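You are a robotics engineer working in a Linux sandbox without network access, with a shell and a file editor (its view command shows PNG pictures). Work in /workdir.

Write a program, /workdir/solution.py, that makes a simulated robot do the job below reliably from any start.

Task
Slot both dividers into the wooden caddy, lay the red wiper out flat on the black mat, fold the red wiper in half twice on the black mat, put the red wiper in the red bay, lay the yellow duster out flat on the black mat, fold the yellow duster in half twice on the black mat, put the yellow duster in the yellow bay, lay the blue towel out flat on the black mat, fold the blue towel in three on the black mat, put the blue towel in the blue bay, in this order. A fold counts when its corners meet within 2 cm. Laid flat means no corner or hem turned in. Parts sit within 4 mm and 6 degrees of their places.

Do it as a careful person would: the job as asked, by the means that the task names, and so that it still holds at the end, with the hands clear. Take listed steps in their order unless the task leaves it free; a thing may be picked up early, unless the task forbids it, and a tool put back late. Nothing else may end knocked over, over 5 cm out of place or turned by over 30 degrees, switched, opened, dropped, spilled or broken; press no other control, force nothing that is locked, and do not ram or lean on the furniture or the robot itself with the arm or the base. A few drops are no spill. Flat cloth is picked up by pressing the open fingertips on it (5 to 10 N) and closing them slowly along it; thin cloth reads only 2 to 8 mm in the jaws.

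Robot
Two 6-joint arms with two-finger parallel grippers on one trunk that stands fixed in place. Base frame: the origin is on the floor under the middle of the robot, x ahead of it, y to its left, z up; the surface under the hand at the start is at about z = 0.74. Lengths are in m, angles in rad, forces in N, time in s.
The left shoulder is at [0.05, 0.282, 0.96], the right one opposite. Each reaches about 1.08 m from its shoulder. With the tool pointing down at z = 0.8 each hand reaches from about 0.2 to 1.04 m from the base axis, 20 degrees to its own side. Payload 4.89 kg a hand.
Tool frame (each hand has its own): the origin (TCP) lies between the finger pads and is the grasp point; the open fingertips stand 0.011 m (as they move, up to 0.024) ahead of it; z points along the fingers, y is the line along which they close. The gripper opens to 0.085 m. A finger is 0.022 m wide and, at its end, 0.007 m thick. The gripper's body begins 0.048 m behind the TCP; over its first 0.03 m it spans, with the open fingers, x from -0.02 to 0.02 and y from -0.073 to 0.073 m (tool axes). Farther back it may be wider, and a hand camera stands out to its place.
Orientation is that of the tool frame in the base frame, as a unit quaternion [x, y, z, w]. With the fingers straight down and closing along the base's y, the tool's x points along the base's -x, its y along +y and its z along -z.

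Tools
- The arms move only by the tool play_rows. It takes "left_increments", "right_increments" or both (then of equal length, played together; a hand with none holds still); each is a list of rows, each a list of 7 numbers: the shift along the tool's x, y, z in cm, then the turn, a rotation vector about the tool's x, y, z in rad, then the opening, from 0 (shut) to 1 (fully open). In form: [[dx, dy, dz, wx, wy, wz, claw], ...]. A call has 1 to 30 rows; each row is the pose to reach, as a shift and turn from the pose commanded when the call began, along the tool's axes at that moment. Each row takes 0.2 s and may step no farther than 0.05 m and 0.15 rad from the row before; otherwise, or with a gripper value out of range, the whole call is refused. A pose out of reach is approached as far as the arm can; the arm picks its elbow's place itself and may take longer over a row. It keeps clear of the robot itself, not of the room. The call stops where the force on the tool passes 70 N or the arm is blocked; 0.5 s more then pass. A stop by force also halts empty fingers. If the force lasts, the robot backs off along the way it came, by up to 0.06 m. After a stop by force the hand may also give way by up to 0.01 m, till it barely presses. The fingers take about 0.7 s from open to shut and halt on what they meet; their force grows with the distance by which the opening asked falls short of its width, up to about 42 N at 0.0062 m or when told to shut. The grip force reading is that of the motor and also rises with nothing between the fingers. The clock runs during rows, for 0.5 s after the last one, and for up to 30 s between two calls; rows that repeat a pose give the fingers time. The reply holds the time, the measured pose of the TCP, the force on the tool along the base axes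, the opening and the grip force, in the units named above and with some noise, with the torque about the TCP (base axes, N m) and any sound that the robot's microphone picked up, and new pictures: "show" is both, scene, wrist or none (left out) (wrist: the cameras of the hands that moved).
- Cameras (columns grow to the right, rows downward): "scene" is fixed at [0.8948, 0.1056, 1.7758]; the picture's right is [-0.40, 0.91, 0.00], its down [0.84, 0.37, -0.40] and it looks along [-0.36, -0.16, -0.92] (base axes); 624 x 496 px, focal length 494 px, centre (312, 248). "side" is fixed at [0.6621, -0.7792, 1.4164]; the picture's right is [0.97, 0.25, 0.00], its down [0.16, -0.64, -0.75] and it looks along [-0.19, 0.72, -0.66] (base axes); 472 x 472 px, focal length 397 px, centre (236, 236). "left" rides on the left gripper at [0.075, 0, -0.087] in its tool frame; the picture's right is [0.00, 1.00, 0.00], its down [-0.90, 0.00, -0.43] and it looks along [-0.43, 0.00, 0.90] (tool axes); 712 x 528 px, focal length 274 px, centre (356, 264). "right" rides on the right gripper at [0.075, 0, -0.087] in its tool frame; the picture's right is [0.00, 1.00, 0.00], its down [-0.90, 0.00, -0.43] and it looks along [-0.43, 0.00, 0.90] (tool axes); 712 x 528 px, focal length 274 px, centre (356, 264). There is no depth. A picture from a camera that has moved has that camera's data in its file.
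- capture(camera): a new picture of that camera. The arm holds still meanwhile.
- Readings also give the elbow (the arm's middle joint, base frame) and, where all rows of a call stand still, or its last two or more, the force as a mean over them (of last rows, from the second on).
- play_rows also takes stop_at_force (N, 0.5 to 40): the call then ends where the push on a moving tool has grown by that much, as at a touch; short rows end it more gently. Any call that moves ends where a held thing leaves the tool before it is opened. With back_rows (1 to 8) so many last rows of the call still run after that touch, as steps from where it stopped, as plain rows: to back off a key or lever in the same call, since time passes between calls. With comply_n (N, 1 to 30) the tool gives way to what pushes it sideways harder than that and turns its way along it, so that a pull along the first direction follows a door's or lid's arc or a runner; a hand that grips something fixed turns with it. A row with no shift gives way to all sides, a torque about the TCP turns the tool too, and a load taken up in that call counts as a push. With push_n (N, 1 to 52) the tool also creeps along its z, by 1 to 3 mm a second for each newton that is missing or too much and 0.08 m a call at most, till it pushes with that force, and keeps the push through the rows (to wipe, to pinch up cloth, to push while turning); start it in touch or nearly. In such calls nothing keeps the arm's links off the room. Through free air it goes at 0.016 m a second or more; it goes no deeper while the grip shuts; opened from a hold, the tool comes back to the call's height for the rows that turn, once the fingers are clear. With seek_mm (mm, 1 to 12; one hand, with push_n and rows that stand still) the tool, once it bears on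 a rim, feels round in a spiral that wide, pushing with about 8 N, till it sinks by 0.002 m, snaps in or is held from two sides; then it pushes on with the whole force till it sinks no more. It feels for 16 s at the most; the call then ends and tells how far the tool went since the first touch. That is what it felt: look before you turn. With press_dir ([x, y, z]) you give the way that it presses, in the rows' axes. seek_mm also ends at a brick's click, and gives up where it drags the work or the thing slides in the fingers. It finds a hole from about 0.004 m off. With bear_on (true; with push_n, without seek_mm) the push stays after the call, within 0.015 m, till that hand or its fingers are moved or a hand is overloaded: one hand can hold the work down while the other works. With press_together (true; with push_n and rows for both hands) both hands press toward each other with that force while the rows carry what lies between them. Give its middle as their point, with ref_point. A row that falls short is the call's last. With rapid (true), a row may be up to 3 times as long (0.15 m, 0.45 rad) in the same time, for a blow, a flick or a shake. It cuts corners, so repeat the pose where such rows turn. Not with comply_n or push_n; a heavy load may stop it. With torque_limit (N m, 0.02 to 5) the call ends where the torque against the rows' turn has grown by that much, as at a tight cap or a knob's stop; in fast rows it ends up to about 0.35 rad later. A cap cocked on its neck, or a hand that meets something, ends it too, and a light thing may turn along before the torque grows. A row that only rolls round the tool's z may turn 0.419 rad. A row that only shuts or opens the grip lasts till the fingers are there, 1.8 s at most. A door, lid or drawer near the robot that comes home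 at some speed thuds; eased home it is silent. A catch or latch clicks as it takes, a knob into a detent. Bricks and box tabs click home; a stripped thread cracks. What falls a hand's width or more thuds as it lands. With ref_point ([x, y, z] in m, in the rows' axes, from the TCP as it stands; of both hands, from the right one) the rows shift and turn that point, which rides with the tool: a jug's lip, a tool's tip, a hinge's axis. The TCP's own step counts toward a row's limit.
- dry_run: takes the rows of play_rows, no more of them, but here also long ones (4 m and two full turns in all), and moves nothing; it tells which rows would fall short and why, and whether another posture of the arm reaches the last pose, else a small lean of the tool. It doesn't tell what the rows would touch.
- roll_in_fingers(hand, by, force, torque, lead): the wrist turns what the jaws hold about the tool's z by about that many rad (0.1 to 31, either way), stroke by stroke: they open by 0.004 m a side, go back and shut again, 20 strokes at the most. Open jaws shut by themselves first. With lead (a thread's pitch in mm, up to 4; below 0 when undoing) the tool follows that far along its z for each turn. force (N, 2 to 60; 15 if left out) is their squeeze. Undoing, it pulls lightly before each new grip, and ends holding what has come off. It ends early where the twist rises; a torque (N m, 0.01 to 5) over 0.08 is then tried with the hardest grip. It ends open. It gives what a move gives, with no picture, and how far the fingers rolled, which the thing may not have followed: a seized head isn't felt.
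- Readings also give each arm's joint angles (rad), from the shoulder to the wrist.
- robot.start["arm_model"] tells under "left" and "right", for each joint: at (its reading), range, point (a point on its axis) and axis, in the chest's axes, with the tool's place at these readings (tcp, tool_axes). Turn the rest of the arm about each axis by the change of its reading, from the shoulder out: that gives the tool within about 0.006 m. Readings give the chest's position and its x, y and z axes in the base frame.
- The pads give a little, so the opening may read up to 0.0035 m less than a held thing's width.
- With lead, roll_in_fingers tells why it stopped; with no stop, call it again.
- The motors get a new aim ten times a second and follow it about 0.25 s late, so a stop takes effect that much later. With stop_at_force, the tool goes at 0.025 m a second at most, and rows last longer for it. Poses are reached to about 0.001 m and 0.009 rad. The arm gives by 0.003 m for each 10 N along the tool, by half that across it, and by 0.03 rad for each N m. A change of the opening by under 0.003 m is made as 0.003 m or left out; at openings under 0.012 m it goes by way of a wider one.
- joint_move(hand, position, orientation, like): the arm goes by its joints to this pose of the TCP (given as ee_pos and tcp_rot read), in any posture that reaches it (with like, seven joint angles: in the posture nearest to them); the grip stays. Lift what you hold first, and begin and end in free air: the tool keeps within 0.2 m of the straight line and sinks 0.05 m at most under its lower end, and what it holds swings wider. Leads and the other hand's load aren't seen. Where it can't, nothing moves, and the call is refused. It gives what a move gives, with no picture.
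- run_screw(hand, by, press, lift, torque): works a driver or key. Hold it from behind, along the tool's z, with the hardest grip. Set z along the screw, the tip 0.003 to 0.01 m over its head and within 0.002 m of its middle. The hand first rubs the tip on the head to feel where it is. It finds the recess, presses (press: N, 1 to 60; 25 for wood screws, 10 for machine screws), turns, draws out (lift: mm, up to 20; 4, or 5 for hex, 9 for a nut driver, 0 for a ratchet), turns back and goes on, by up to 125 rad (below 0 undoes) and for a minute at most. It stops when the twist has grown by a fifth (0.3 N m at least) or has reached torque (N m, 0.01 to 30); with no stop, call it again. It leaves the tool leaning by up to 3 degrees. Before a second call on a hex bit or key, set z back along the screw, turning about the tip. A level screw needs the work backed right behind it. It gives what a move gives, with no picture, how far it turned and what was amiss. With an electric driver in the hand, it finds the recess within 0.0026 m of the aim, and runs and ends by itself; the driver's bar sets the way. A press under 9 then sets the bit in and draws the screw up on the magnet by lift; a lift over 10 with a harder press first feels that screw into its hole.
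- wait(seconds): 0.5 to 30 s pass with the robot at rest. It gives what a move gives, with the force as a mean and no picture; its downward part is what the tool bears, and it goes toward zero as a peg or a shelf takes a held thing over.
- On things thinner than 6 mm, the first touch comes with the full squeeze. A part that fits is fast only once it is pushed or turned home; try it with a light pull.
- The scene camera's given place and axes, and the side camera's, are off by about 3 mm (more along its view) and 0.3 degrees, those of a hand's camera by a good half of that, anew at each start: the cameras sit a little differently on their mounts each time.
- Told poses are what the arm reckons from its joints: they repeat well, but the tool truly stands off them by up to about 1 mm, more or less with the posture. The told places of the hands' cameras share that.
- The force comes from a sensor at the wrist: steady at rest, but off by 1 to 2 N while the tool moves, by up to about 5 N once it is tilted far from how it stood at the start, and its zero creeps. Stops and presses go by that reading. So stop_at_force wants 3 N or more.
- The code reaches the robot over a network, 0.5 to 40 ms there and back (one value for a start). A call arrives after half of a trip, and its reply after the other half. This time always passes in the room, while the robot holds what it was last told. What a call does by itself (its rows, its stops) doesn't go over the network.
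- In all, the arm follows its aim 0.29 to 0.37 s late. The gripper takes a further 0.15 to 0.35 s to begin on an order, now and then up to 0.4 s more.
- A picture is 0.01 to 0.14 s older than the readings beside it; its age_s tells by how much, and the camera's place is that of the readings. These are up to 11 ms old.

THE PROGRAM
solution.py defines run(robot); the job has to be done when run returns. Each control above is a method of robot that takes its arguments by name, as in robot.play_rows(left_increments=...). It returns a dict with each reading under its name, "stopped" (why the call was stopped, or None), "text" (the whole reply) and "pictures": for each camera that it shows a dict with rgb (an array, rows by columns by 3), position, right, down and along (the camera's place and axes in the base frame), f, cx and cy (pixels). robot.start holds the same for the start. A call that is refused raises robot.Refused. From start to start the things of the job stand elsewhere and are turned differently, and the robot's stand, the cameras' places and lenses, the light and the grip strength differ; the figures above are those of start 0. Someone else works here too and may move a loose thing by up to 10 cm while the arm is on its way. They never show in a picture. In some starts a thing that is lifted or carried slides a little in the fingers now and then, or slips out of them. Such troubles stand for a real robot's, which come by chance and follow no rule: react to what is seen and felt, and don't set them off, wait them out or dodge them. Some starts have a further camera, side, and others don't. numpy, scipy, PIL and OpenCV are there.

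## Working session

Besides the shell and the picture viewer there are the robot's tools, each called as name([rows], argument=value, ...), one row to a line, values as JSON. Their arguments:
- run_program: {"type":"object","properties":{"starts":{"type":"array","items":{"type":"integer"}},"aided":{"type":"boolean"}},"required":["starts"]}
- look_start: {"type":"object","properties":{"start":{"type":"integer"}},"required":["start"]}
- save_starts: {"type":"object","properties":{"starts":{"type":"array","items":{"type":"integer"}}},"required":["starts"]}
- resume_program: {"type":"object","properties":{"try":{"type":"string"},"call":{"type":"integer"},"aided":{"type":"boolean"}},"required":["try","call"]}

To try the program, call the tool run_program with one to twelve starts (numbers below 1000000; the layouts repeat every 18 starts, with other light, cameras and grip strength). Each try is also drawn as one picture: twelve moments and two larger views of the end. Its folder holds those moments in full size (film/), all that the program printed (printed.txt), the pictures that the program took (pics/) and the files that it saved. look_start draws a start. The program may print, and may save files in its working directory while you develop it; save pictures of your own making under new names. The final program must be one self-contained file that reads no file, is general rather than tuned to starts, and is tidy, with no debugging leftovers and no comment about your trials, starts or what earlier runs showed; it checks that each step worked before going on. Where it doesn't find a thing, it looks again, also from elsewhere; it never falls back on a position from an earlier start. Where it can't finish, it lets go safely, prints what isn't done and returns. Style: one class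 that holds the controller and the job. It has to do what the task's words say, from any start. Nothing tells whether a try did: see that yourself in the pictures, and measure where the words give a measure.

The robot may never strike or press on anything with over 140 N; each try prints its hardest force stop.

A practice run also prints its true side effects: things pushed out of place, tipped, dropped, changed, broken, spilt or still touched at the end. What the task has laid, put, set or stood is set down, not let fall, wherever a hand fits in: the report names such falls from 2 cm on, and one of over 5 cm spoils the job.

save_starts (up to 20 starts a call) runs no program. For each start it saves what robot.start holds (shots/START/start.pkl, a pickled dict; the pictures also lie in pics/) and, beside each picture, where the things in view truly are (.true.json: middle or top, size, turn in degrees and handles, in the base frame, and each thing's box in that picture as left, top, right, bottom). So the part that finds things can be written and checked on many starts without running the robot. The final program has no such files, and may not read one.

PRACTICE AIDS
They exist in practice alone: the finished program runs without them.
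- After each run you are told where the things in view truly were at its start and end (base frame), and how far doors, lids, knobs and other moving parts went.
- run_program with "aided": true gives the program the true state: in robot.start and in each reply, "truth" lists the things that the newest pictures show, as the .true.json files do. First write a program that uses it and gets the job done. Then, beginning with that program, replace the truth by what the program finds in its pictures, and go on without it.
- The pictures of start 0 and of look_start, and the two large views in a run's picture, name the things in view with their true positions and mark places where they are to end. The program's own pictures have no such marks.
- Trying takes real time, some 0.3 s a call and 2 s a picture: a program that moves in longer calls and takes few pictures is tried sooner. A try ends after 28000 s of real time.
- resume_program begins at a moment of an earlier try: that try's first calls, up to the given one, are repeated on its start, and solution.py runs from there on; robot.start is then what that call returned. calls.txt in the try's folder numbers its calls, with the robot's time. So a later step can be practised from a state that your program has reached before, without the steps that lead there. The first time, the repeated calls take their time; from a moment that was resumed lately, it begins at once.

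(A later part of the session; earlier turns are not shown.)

```bash
cd /workdir && cat src/e24.py src/dbg.py src/build.py src/fake.py; cat dev/rows.py dev/sum.py dev/show.py
```

```text
class E(Dbg):
    def pair_grips(s,a,b):
        if s.var[0]=='H': return s.hem_grip(a,0,s.var[1]),s.hem_grip(b,1,s.var[1])
        gs=s.hem_grip(a,1,s.var[1]),s.hem_grip(b,0,s.var[1])
        return [dict(g,give=-g['out']*s.pgap/2) for g in gs]
    def lies_flat(s,o):
        s.note('RES','flat' if Dbg.lies_flat(s,o) else '-')
        return s.robot.clock>150
def run(robot):
    k=startno(robot); r=Rec(robot); s=E(r); s.mat=np.array(r.T['black mat']['top'])
    colour=['red','yellow','blue'][k%3]
    s.var=[('H',0.028,0.042),('H',0.040,0.040),('V',0.028,0.040),('H',0.018,0.036)][k//3%4]; s.pgap=s.var[2]; s.note('RES',s.var)
    try: s.lay_flat(colour,np.array(r.T[NAMES[colour]]['centre'])[:2],8)
    except Exception: r.log(traceback.format_exc())

import pickle, time, traceback
NAMES={'red':'red wiper','yellow':'yellow duster','blue':'blue towel'}
class Rec:
    def __init__(s, r):
        s.r=r; s.start=r.start; s.Refused=r.Refused; s.f=open('log.txt','w'); s.n=0; s.T={}; s.take(r.start); s.clock=r.start.get('clock',0)
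    def take(s,rep):
        for x in rep.get('truth') or []: s.T[x['name']]=x
    def log(s,*a):
        print(*a,file=s.f,flush=True)
    def __getattr__(s,name):
        def call(**kw):
            try: rep=getattr(s.r,name)(**kw)
            except Exception as e:
                s.log('REFUSED',name,e); raise
            s.n+=1; s.take(rep); s.clock=rep.get('clock',s.clock)
            o={k:v for k,v in kw.items() if 'incre' not in k}
            line=f"#{s.n} {s.clock:.1f} {name if name!='play_rows' else ''}{o if o else ''}"
            for h in ('left','right'):
                if (h+'_increments' in kw or name=='wait' or kw.get('hand')==h) and h+'_ee_pos' in rep:
                    line+=f" | {h[0].upper()} {rep[h+'_ee_pos']} F{rep[h+'_wrist_force']} o{rep[h+'_opening']*1000:.1f}".replace(', ',',')
            if rep.get('stopped'): line+=' STOP '+str(rep['stopped'])[:110]
            extra=[l for l in rep.get('text','').split('\n') if not l.startswith(('clock','left_','right_','chest','left joints','right joints','stopped in','stops so far'))]
            if extra and name!='capture': line+=' TXT '+' / '.join(extra)[:300]
            s.log(line)
            for c,p in (rep.get('pictures') or {}).items():
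                q=dict(p); q['rgb']=cv2.imencode('.png',p['rgb'])[1]
                pickle.dump({'pic':q,'truth':rep.get('truth')},open(f'c{s.n:03d}_{c}.pkl','wb'))
            return rep
        return call
class Dbg(CaddyJob):
    tag=''
    def note(s,*a):
        s.robot.log('  *',*[np.round(x,4).tolist() if isinstance(x,(np.ndarray,float)) else x for x in a])
    def px(s,p): return tuple(int(round(x)) for x in ((np.array(p[:2])-s.view[1])*1000)[::-1])
    def draw(s,c,colour):
        im=np.ascontiguousarray(s.view[0][...,::-1]*255).astype(np.uint8); t=s.robot.T.get(NAMES[colour]); tag=s.tag; s.tag=''
        if c is not None:
            for p in c[::3]: cv2.circle(im,s.px(p),0,(255,255,255))
            for k in s.corners(c):
                if k['doubt']<4: cv2.putText(im,f"{k['doubt']:.1f}",s.px(k['point']-s.unit(sum(k['sides']))*0.02-[0,0.015]),0,0.6,(0,255,0),2,cv2.LINE_AA)
            tag+=f' A{s.area(c)*1e4:.0f}'
        if t:
            for i,p in enumerate(t['own_corners']):
                cv2.circle(im,s.px(p),3,(255,255,0),-1); cv2.putText(im,str(i),s.px(p),0,0.6,(255,255,0),2,cv2.LINE_AA)
            tag+=f" {t['lies_open']*100:.0f}%"
            s.note('truth',colour,t['lies_open'],t['top_z'],t['own_corners'])
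        s.note('SEE',colour,tag)
        cv2.putText(im,f"{s.robot.n}{tag}",(5,40),0,0.65,(0,255,255),2,cv2.LINE_AA)
        s.im=im; s.imname=f'v{s.robot.n:03d}.jpg'; cv2.imwrite(s.imname,im)
    def mark(s,text,grips):
        for g in grips:
            for w in(1,-1):
                f=g['point']+w*0.024*g['out']; n=s.left_of(g['out'])*0.011; cv2.line(s.im,s.px(f-n),s.px(f+n),(255,0,255),4)
        cv2.putText(s.im,text,(115,540),0,1.2,(255,0,255),3); cv2.imwrite(s.imname,s.im); s.note('ACT',text)
    def hung(s,view,pic,colour,top,across,found):
        s.colour=colour
        im=np.ascontiguousarray(view.transpose(1,0,2)[::-1,::-1,::-1]*255).astype(np.uint8); P=lambda q:(int(round(210-q[0]*1000)),int(round(-q[1]*1000)))
        for c in found[:1]:
            for q in c[::4]: cv2.circle(im,P(q),0,(0,0,0))
        t=s.robot.T.get(NAMES[colour]); u=s.unit((top-pic['position'])[:2])
        for i,p in enumerate(t['own_corners'] if t else []):
            d=np.array(p)-pic['position']; q=pic['position']+d*((top-pic['position'])[:2]@u)/(d[:2]@u)-top
            c=(255,255,0) if (np.array(p)-top)[:2]@u<0 else (255,0,255); cv2.circle(im,P((q@across,q[2])),2,c,-1); cv2.putText(im,str(i),P((q@across,q[2])),0,0.5,c,1,cv2.LINE_AA)
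        if t: s.note('HANG',top,s.yaw(s.rot['left']),s.yaw(s.rot['right']),t['own_corners'])
        if s.tag: s.note('SEE',colour,s.tag)
        im=im[90:400,105:315].copy(); cv2.putText(im,f'{s.robot.n}{s.tag}',(2,14),0,0.5,(0,255,0),1,cv2.LINE_AA); s.tag=''
        s.imname=f'h{s.robot.n:03d}.jpg'; cv2.imwrite(s.imname,im)
    def aimed(s,hand,p,target):
        if 'seen' in target:
            f,q=target['seen']; im=cv2.imread(f); cv2.circle(im,(int(105-q[0]*1000),int(-90-q[1]*1000)),10,(0,200,0),2); cv2.imwrite(f,im)
        s.note('ACT',('Sh' if 'seen' in target else 'Lo')+f"{np.linalg.norm(target['point'])*1000:.0f}")
        if not s.robot.T: return
        pic=s.picture(hand); T=np.array(s.robot.T[NAMES[s.colour]]['own_corners']); i=np.linalg.norm(T-p,axis=1).argmin()
        s.note('RES',i,np.round(s.spin(-s.yaw(s.rot[hand])).apply(T[i]-p)*1000).astype(int))
        im=pic['rgb'][...,::-1].copy(); cv2.circle(im,tuple(s.project(pic,p).astype(int).tolist()),6,(0,255,0),2)
        for q in T: cv2.circle(im,tuple(np.clip(s.project(pic,q),-99,999).astype(int).tolist()),3,(255,255,0),-1)
        cv2.imwrite(f'h{s.robot.n:03d}.jpg',im[::-1,::-1][60:460,206:506])
    def snap(s):
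        if not s.robot.T: return
        pic=s.picture('scene'); u,v=s.project(pic,(s.pos['left']+s.pos['right'])/2-UP*0.1).astype(int)
        cv2.imwrite(f'h{s.robot.n:03d}.jpg',cv2.getRectSubPix(pic['rgb'][...,::-1].copy(),(260,260),(int(u),int(v))))
STARTS=[[0.5426, 0.2492, 1.0047], [0.5435, 0.1382, 1.0821], [0.6012, 0.3192, 1.0434], [0.5409, 0.1473, 1.0404], [0.5166, 0.2174, 1.0913], [0.6286, 0.2641, 1.0818], [0.6659, 0.305, 1.0062], [0.5519, 0.0977, 1.0902], [0.6188, 0.2939, 1.0737], [0.5923, 0.3202, 1.0646], [0.6824, 0.3433, 1.0726], [0.5719, 0.2745, 1.0612], [0.5277, 0.1916, 1.0394], [0.5976, 0.3557, 0.9914], [0.5326, 0.1744, 1.0662], [0.5139, 0.2244, 1.0403], [0.658, 0.2508, 1.086], [0.598, 0.4542, 1.0277]]
def startno(robot): return int(np.argmin(np.linalg.norm(np.array(STARTS)-robot.start['left_ee_pos'],axis=1)))
import sys,glob
parts=''.join(open(f).read() for f in sorted(glob.glob('/workdir/src/p[0-8].py')))
if len(sys.argv)>1:
    out=parts+open('/workdir/src/dbg.py').read()+open('/workdir/src/'+sys.argv[1]).read()
else:
    out=''.join(l for l in (parts+open('/workdir/src/p9.py').read()).splitlines(True) if not l.rstrip().endswith('#D'))
compile(out,'solution.py','exec')
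open(sys.argv[2] if len(sys.argv)>2 else '/workdir/solution.py','w').write(out)
# offline smoke test: kinematic fake robot that returns stored pictures
import sys,pickle,glob,os,random,numpy as np,cv2
from scipy.spatial.transform import Rotation as R
sys.path.insert(0,'/workdir'); os.makedirs('/tmp/f',exist_ok=True); os.chdir('/tmp/f')
import solution, json
class F:
    class Refused(Exception): pass
    def __init__(s,k,files):
        s.start=pickle.load(open(f'/workdir/shots/{k}/start.pkl','rb')); s.start['truth']=json.load(open(f'/workdir/shots/{k}/pics/000_scene.true.json'))['things']; s.st=dict(s.start); s.st.pop('pictures'); s.files=files; s.i=0; s.k=k
    def play_rows(s,**kw):
        for h in('left','right'):
            rows=kw.get(h+'_increments')
            if not rows: continue
            assert 1<=len(rows)<=30; a=np.vstack([np.zeros(7),rows]); m=3 if kw.get('rapid') else 1
            assert np.linalg.norm(np.diff(a[:,:3],axis=0),axis=1).max()<=5*m+1e-6, 'step'
            rs=R.from_rotvec(a[:,3:6]); assert (rs[:-1].inv()*rs[1:]).magnitude().max()<=0.15*m,'turn'
            assert a[:,6].min()>=0 and a[:,6].max()<=1
            r=R.from_quat(s.st[h+'_tcp_rot']); s.st[h+'_ee_pos']=np.round(s.st[h+'_ee_pos']+r.apply(a[-1,:3])/100,4).tolist(); s.st[h+'_tcp_rot']=(r*rs[-1]).as_quat().tolist(); s.st[h+'_opening']=max(0.002,a[-1,6]*0.085); n=len(rows)
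        s.st['clock']+=0.5+0.2*n; s.st['stopped']=None; s.st['text']=''
        return dict(s.st)
    def capture(s,camera):
        h=camera if camera!='scene' else 'left'; r=R.from_quat(s.st[h+'_tcp_rot']); lev=r.apply([0,0,1])[2]>-0.5
        fs=[f for f in s.files if os.path.exists(f.rsplit('/c',1)[0]+'/'+'vh'[int(lev)]+f.rsplit('/c',1)[1].split('_')[0]+'.jpg')]; d=pickle.load(open(fs[0 if lev else s.i%len(fs)],'rb')); s.i+=not lev; p=d['pic']; p['rgb']=cv2.imdecode(p['rgb'],1)
        if lev:
            o='left' if h=='right' else 'right'; p.update(position=s.st[h+'_ee_pos']+r.apply([.075,0,-.087]),right=r.apply([0,1,0]),down=r.apply([-.9,0,-.43]),along=r.apply([-.43,0,.9])); p['rgb'][:]=200
            P=s.st[o+'_ee_pos']+R.from_quat(s.st[o+'_tcp_rot']).apply([[0,0,0],[.06,0,.24],[0,.02,.34],[-.03,.05,.25]]); cv2.fillConvexPoly(p['rgb'],cv2.convexHull(solution.CaddyJob.project(p,P).astype(np.int32)),[(200,40,40),(200,160,20),(40,80,160)][s.k%3])
        return {'pictures':{camera:p},'truth':d['truth']}
for run in sys.argv[1:]:
    solution.run(F(int(run.split('start')[1])%18,sorted(glob.glob(f'/workdir/runs/{run}/c*.pkl'))))
    L=open('log.txt').read().split('\n'); print(run,'; '.join(l[4:60] for l in L if l.startswith(('  * ACT','  * TROUBLE')))[:400]); print('\n'.join(l for l in L if l and not l.startswith(('#','  * ')))[-700:])
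import sys,glob,cv2,numpy as np
sys.path.insert(0,'/workdir/dev')
from mont import mont
a=sys.argv[1].split(':'); runs=sorted(glob.glob('/workdir/runs/'+a[0]+'*'),key=lambda r:int(r.split('start')[1])); runs=[r for r in runs if len(a)<2 or r.split('start')[1] in a[1].split(',')]; n=int(sys.argv[2]); skip=int(sys.argv[3]) if len(sys.argv)>3 else 0
ims=[]
for r in runs:
    f=sorted(glob.glob(r+'/v*.jpg')); f=f[skip:skip+n] if skip>=0 else f[-n:]
    row=[]
    for x in f:
        im=cv2.imread(x); c=im[110:-110,110:-110].copy(); c[:32]=im[18:50,:c.shape[1]]; row.append(c)
    ims+=row+[np.zeros((9,9,3),np.uint8)]*(n-len(f))
mont(ims,'/workdir/dev/m.png',n,min(int(sys.argv[4]) if len(sys.argv)>4 else 300,1980//n),min(int(sys.argv[4]) if len(sys.argv)>4 else 300,1980//n))
import sys,glob
for r in sorted(glob.glob('/workdir/runs/'+sys.argv[1]+'*'),key=lambda r:int(r.split('start')[1])):
    out=[]
    for l in open(r+'/log.txt'):
        l=l.rstrip()
        if l.startswith('  * SEE'): out.append(' '.join(w for w in l.split()[3:] if w[0]!='A' or '%' not in l))
        elif l.startswith('  * ACT'): out.append('|'+l[8:])
        elif l.startswith(('  * TROUBLE','  * RES')): out.append('['+l[4:130]+']')
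        elif not l.startswith(('#','  *')): out.append(l[:150])
    print(r.split('start')[1]+':',' '.join(out))
import sys,glob,os,re,pickle,cv2,numpy as np
sys.path.insert(0,'/workdir/dev')
from mont import mont
# show.py run cols width [from to] [kinds]
run=sorted(glob.glob('/workdir/runs/'+sys.argv[1]))[-1]
lo,hi=(int(sys.argv[4]),int(sys.argv[5])) if len(sys.argv)>5 else (0,9999)
only=sys.argv[6] if len(sys.argv)>6 else ''
ims=[]
for f in sorted(glob.glob(run+'/c*.pkl')):
    n=int(re.search(r'/c(\d+)_',f).group(1))
    if not lo<=n<=hi: continue
    v=f'{run}/v{n:03d}.jpg'
    if os.path.exists(v) and only!='raw': ims.append(cv2.imread(v)[90:-90,90:-90].copy())
    elif only!='v': ims.append(cv2.imdecode(pickle.load(open(f,'rb'))['pic']['rgb'],1)[...,::-1].copy())
    else: continue
    h,w=ims[-1].shape[:2]
    if w>h and only!='raw': ims[-1]=ims[-1][:,(w-h)//2:(w+h)//2].copy()
    cv2.putText(ims[-1],os.path.basename(f)[1:-4],(5,25),0,0.8,(0,255,0),2,cv2.LINE_AA)
mont(ims,'/workdir/dev/m.png',int(sys.argv[2]),int(sys.argv[3]),int(sys.argv[3]) if only!='raw' else None)
```

View /workdir/start0/pics/000_scene.png

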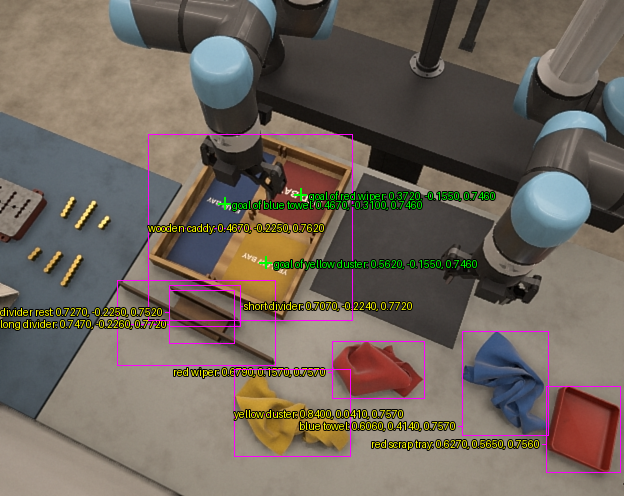

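View /workdir/start0/pics/000_right.png

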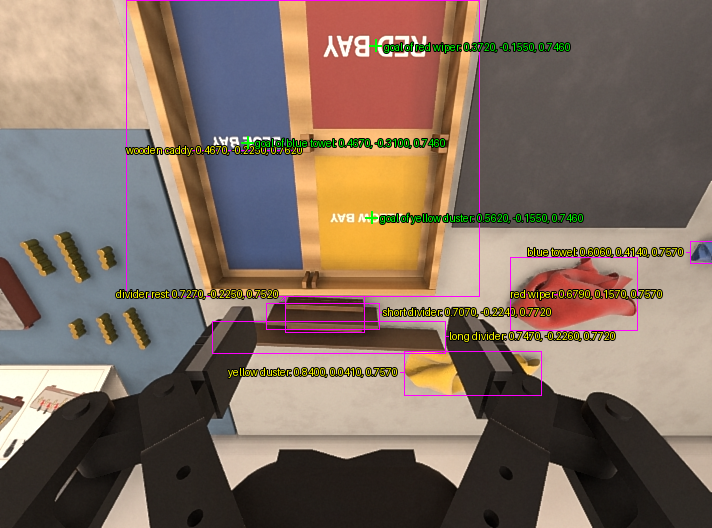

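```bash
cd /workdir && python3 -c "
import json
d=json.load(open('shots/0/pics/000_scene.true.json'))
print([k for k in d])
for t in d['things']: print(json.dumps(t)[:600])
"; cat dev/x5.py; cat dev/e17.py; ls runs | tail -20
```

```text
['time_s', 'things']
{"name": "long divider", "centre": [0.747, -0.226, 0.772], "size": [0.372, 0.006, 0.048], "yaw": -93.0, "tilt": 0, "foot_top_z": [0.748, 0.796], "box": [117, 280, 275, 365]}
{"name": "short divider", "centre": [0.707, -0.224, 0.772], "size": [0.163, 0.006, 0.048], "yaw": -93.0, "tilt": 0, "foot_top_z": [0.748, 0.796], "box": [169, 285, 240, 326]}
{"name": "red wiper", "centre": [0.679, 0.157, 0.757], "corners": [[0.621, 0.17, 0.747], [0.666, 0.085, 0.763], [0.745, 0.12, 0.752], [0.66, 0.254, 0.741]], "top_z": 0.79, "own_corners": [[0.66, 0.254, 0.741], [0.626, 0.16, 0.741], [0.69, 0.133, 0.756], [0.663, 0.202, 0.76]], "lies_open": 0.22, "box": [332, 341, 424, 398]}
{"name": "black mat", "top": [0.412, 0.125, 0.744], "size": [0.33, 0.33], "yaw": -90.0}
{"name": "red bay", "top": [0.372, -0.155, 0.746], "size": [0.162, 0.178], "yaw": -90.0}
{"name": "yellow duster", "centre": [0.84, 0.041, 0.757], "corners": [[0.777, -0.064, 0.741], [0.849, -0.085, 0.754], [0.856, 0.148, 0.744], [0.823, 0.154, 0.744]], "top_z": 0.784, "own_corners": [[0.856, 0.148, 0.744], [0.843, 0.069, 0.741], [0.777, -0.064, 0.741], [0.908, 0.047, 0.741]], "lies_open": 0.27, "box": [234, 369, 350, 456]}
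{"name": "yellow bay", "top": [0.562, -0.155, 0.746], "size": [0.162, 0.178], "yaw": -90.0}
{"name": "blue towel", "centre": [0.606, 0.414, 0.757], "corners": [[0.5, 0.364, 0.741], [0.626, 0.324, 0.741], [0.682, 0.466, 0.743], [0.655, 0.506, 0.751]], "top_z": 0.789, "own_corners": [[0.647, 0.501, 0.741], [0.653, 0.398, 0.741], [0.601, 0.326, 0.741], [0.5, 0.364, 0.741]], "lies_open": 0.27, "box": [462, 331, 548, 435]}
{"name": "blue bay", "top": [0.467, -0.31, 0.746], "size": [0.13, 0.368], "yaw": -90.0}
{"name": "wooden caddy", "centre": [0.467, -0.225, 0.762], "size": [0.324, 0.394, 0.044], "yaw": -90.0, "tilt": 0, "foot_top_z": [0.74, 0.784], "box": [148, 134, 352, 320]}
{"name": "divider rest", "centre": [0.727, -0.225, 0.752], "size": [0.12, 0.064, 0.024], "yaw": -93.0, "tilt": 0, "foot_top_z": [0.74, 0.764], "box": [169, 290, 234, 343]}
{"name": "red scrap tray", "centre": [0.627, 0.565, 0.756], "size": [0.11, 0.13, 0.032], "yaw": -90.0, "tilt": 0, "foot_top_z": [0.74, 0.772], "box": [546, 386, 620, 472]}
class W(Z):
    def see(s,tag=''):
        s.move({'left':[(s.at(s.mat[:2]+[-0.02,0.0],s.mat[2]+0.27),s.down(0),JAW)],'right':[s.park('right')]},step=0.049)
        c=s.outline(s.picture('left'),s.colour,s.mat,s.mat[2]+0.002); s.draw(c,s.colour,tag); return c
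    def TC(s): return np.array(s.robot.T[NAMES[s.colour]]['own_corners'])[:,:2]
    def spread(s,A,B,length,F,gap=0.0):
        z=s.mat[2]; P=dict(zip(HANDS,(A,B) if A[1]>B[1] else (B,A))); u=s.unit(P['left']-P['right'])
        Y={h:s.fit(h,s.heading(u)+np.pi/2) for h in HANDS}
        s.move({h:[s.tip(P[h],z+0.07,Y[h],0,gap),s.tip(P[h],z+0.005,Y[h])] for h in HANDS})
        s.play({h:[(s.pos[h]+s.at(u*SIDE[h]*length*f,0),s.rot[h],gap) for f in [0,0,0,0,0,*np.linspace(0,1,9)[1:]]] for h in HANDS},push_n=F)
        s.move({h:[s.at(s.pos[h],0.83)] for h in HANDS})
    def stroke(s,h,a,b,F,gap=0.0,z=None):
        a=np.array(a);b=np.array(b); u=s.unit(b-a); y=s.fit(h,s.heading(u)+np.pi/2); n=int(np.linalg.norm(b-a)/0.006)+1
        s.move({h:[s.tip(a,s.mat[2]+0.07,y,0,gap),s.tip(a,s.mat[2]+(z or 0.008),y)]})
        s.play({h:[(s.pos[h]+s.at((b-a)*f,0),s.rot[h],gap) for f in [0,0,0,0,0,*np.linspace(0,1,n+1)[1:]]]},**({} if z else dict(push_n=F)))
        s.move({h:[s.at(s.pos[h],0.83)]})
    def pin(s,P,Y,gap,pitch=0,F=6):
        z=s.mat[2]
        s.move({h:[s.tip(P[h],z+0.07,Y[h],pitch,gap),s.tip(P[h],z+0.008,Y[h],pitch)] for h in P})
        o={'press_dir':s.rot[list(P)[0]].inv().apply(-UP).tolist()} if pitch else {}
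        s.play({h:[(s.pos[h],s.rot[h],gap*(1-f)) for f in [0,0,0,0,0,.5,1,1]] for h in P},push_n=F,**o)
    def snap(s,cam):
        p=s.picture(cam); u,v=s.project(p,np.array(s.robot.T[NAMES[s.colour]]['centre'])).astype(int); R=100 if cam in('scene','side') else 220
        im=cv2.copyMakeBorder(p['rgb'][...,::-1],R,R,R,R,0)[v:v+2*R,u:u+2*R]; cv2.imwrite(f'v{s.robot.n:03d}.jpg',cv2.copyMakeBorder(cv2.resize(im,(441,441)),110,110,110,110,0))
    def close(s,p,yaw,pitch=0.6,dist=0.14,h='left',R=110):
        rot=s.down(yaw,pitch); p=s.at(p,0.747); pos=p-rot.apply([-0.43,0,0.9])*dist-rot.apply(CAMERA)
        s.move({h:[(s.at(pos,max(pos[2],0.83)),rot,JAW),pos]}); pic=s.picture(h); u,v=s.project(pic,p).astype(int)
        im=pic['rgb'][v-R:v+R,u-R:u+R,::-1]; im=np.clip((im-30.)*1.5,0,255).astype(np.uint8)
        cv2.imwrite(f'v{s.robot.n:03d}.jpg',cv2.copyMakeBorder(cv2.resize(im,(481,481),interpolation=cv2.INTER_CUBIC),90,90,90,90,0))
def run(robot):
    r=Rec(robot); s=W(r); s.colour='blue'; s.picture('left'); s.mat=m=np.array([0.412,0.125,0.744]); z=m[2]; h='left'
    p=s.TC().mean(0)
    s.move({h:[(s.at(p,z+0.08),s.down(0.8),JAW),s.at(p,z+0.017)]})
    s.play({h:[(s.pos[h]+s.at(m[:2]-p,0)*f,s.down(0.8-1.57*f),JAW) for f in[0,0,0,0,*np.linspace(0,1,14)]]},push_n=6)
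    s.go(h,s.pos[h]+UP*0.06); s.see('twist')
    for var,a,b,gap in(('H2',0.046,0.014,0.046),('H1',0.016,0.042,0.044),('H2',0.023,0.014,0.035),('H1',0.016,0.021,0.034)):
        T=s.TC(); e=s.unit(T[1]-T[0]); n=np.array([e[1],-e[0]]); t=s.heading(n)
        P={'left':T[1]-e*a+n*b,'right':T[0]+e*a+n*b}; Y={h:0 if var=='H2' else -SIDE[h]*np.pi/2 for h in HANDS}
        s.pin(P,{h:Y[h]+t for h in HANDS},gap)
        d=np.linalg.norm(P['left']-P['right'])-(0.03 if var=='H2' else 0)
        Wp=lambda path:{h:[s.tip(m[:2]+[x,SIDE[h]*d/2],z+zz,Y[h]) for x,zz in path] for h in HANDS}
        s.move(Wp([(-0.1,0.03),(0.05,0.2),(0.22,0.27)])); tag=f'{var} {a} {b} {s.opening("left")*1e3:.1f} {s.opening("right")*1e3:.1f}'; s.snap('side')
        xe=-0.127+b
        s.move(Wp([(0.22,0.24),(0.12,0.2),(xe+0.03,0.04),(xe-0.01,0.03),(xe,0.006)]),step=0.035)
        sh={h:np.array([0,SIDE[h]*gap*0.45,0] if var=='H2' else [-gap*0.45,0,0]) for h in HANDS}
        s.play({h:[(s.pos[h]+sh[h]*min(f,1),s.rot[h],gap*f) for f in [0,0,0,0,.25,.5,.75,1,1.2,1.2]] for h in HANDS},push_n=5)
        s.move({h:[s.at(s.pos[h],0.84)] for h in HANDS}); s.see(tag)
023_start11
023_start12
023_start14
023_start15
023_start6
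023_start7
023_start8
023_start9
024_start0
024_start1
024_start10
024_start11
024_start2
024_start3
024_start4
024_start5
024_start6
024_start7
024_start8
024_start9
```

```bash
cd /workdir && cat dev/e14.py dev/e16.py; cat dev/mont.py; grep -n '^#' runs/024_start7/log.txt | sed -n 26,36p
```

```text
def run(robot):
    r=Rec(robot); s=W(r); s.colour='blue'; s.picture('left'); s.mat=m=np.array(r.T['black mat']['top']); z=m[2]
    for zz,F in((0.006,0),(0.004,0),(None,1.5),(None,4)):
        T=s.TC(); a=T[1]+[0.014,0.012]
        s.stroke('left',a,a+[0,-0.02],F,0,zz); s.see(f'z{zz} F{F}')
def run(robot):
    r=Rec(robot); s=W(r); s.colour='blue'; s.picture('right'); s.mat=m=np.array([0.412,0.125,0.744]); z=m[2]; h='left'
    s.go('right',m+[0,-0.33,0.2],s.down(-np.pi/2,1.3),JAW)
    def P(y,zz,roll):
        R=Rotation.from_rotvec([-roll,0,0])*s.down(0)
        return (m+[0,y,zz]-R.apply([0,0,0.024]),R,0.0)
    TR={'steep':[(0,.145),(.04,.10),(.11,.03),(.135,.012)],'shallow':[(0,.135),(.06,.115),(.11,.08),(.16,.03),(.19,.012)]}
    for name,step,roll in(('steep',0.02,0),('shallow',0.02,0),('shallow',0.049,0),('steep',0.02,0.7),('shallow',0.03,0.7),('shallow',0.03,1.1)):
        for w in(1,-1):
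            s.move({h:[P(-w*0.05,0.16,w*roll)]},step=0.04)
            s.move({h:[P(w*(y-0.06),zz,w*roll) for y,zz in TR[name]]},step=step)
            s.snap('right'); T=np.array(r.T['blue towel']['own_corners']); s.note('RES',name,step,roll,w,np.round((T-T.mean(0))[:,:2]*1000).astype(int).T.tolist(),T[:,2],np.round(T[:,1].mean()-s.pos[h][1],3))
import sys,cv2,numpy as np,glob,os
def mont(files,out,cols=3,w=640,h=None):
    ims=[]
    for f in files:
        im=cv2.imread(f) if isinstance(f,str) else f
        hh=h or int(w*528/712)
        s=min(w/im.shape[1],hh/im.shape[0])
        r=cv2.resize(im,None,fx=s,fy=s,interpolation=cv2.INTER_AREA if s<1 else cv2.INTER_CUBIC)[:hh,:w]
        c=np.zeros((hh,w,3),np.uint8); c[:r.shape[0],:r.shape[1]]=r
        if isinstance(f,str): cv2.putText(c,os.path.basename(f)[:-4],(4,16),0,0.5,(0,255,0),1,cv2.LINE_AA)
        ims.append(c)
    while len(ims)%cols: ims.append(np.zeros_like(ims[0]))
    cv2.imwrite(out,np.vstack([np.hstack(ims[i:i+cols]) for i in range(0,len(ims),cols)]))
if __name__=='__main__':
    mont(sys.argv[3:],"/workdir/dev/m.png",int(sys.argv[1]),int(sys.argv[2]),int(sys.argv[2]) if sys.argv[3].endswith("jpg") else None)
42:#26 45.8 {'stop_at_force': 3} | L [0.6,0.1,1.0998] F[0.4,-2.7,-0.2] o2.0 | R [0.5993,-0.1001,1.1001] F[0.0,2.1,-0.1] o1.6 STOP stopped in row 7 (left hand): the force on the tool changed by as much as was asked; the commanded pose now li
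43:#27 46.7  | L [0.6005,0.0969,1.0998] F[-0.1,-0.2,0.0] o2.0 | R [0.5999,-0.0979,1.1] F[-0.7,0.6,0.0] o1.6
44:#28 49.5  | L [0.6019,0.077,1.0284] F[-0.1,-0.4,0.4] o2.0 | R [0.6017,-0.1167,1.0281] F[-0.3,0.5,0.1] o1.6
45:#29 52.8  | L [0.2767,0.0773,0.7766] F[0.4,-0.3,0.6] o2.0 | R [0.2773,-0.1166,0.7764] F[0.1,0.2,0.5] o1.6
46:#30 54.4 {'push_n': 5} | L [0.2765,0.0775,0.773] F[0.3,-0.3,0.7] o2.0 | R [0.2771,-0.1167,0.7734] F[-0.4,0.3,4.0] o1.6
47:#31 56.3  | L [0.2764,0.0774,0.7695] F[-0.2,-0.6,0.6] o49.6 | R [0.2523,-0.1169,0.7692] F[0.0,0.2,0.0] o50.4
48:#32 57.4  | L [0.276,0.0777,0.8396] F[-0.2,-0.6,0.3] o49.6 | R [0.251,-0.1167,0.8398] F[-0.3,0.3,-0.1] o50.4
49:#33 62.2  | L [0.3623,-0.0253,1.07] F[-0.3,-0.3,-0.2] o85.2 | R [0.3913,-0.4048,1.0137] F[0.3,0.2,-0.2] o85.2
50:#34 62.2 capture{'camera': 'left'}
56:#35 66.0  | L [0.4657,-0.1144,0.7726] F[0.3,-0.2,0.2] o40.4 | R [0.2756,-0.1269,0.7729] F[-0.5,-0.1,0.6] o40.4
57:#36 69.5 {'push_n': 6} | L [0.4462,-0.1163,0.7686] F[0.7,-0.4,6.8] o2.0 | R [0.2958,-0.1243,0.7688] F[-2.9,-2.1,29.2] o2.0
```

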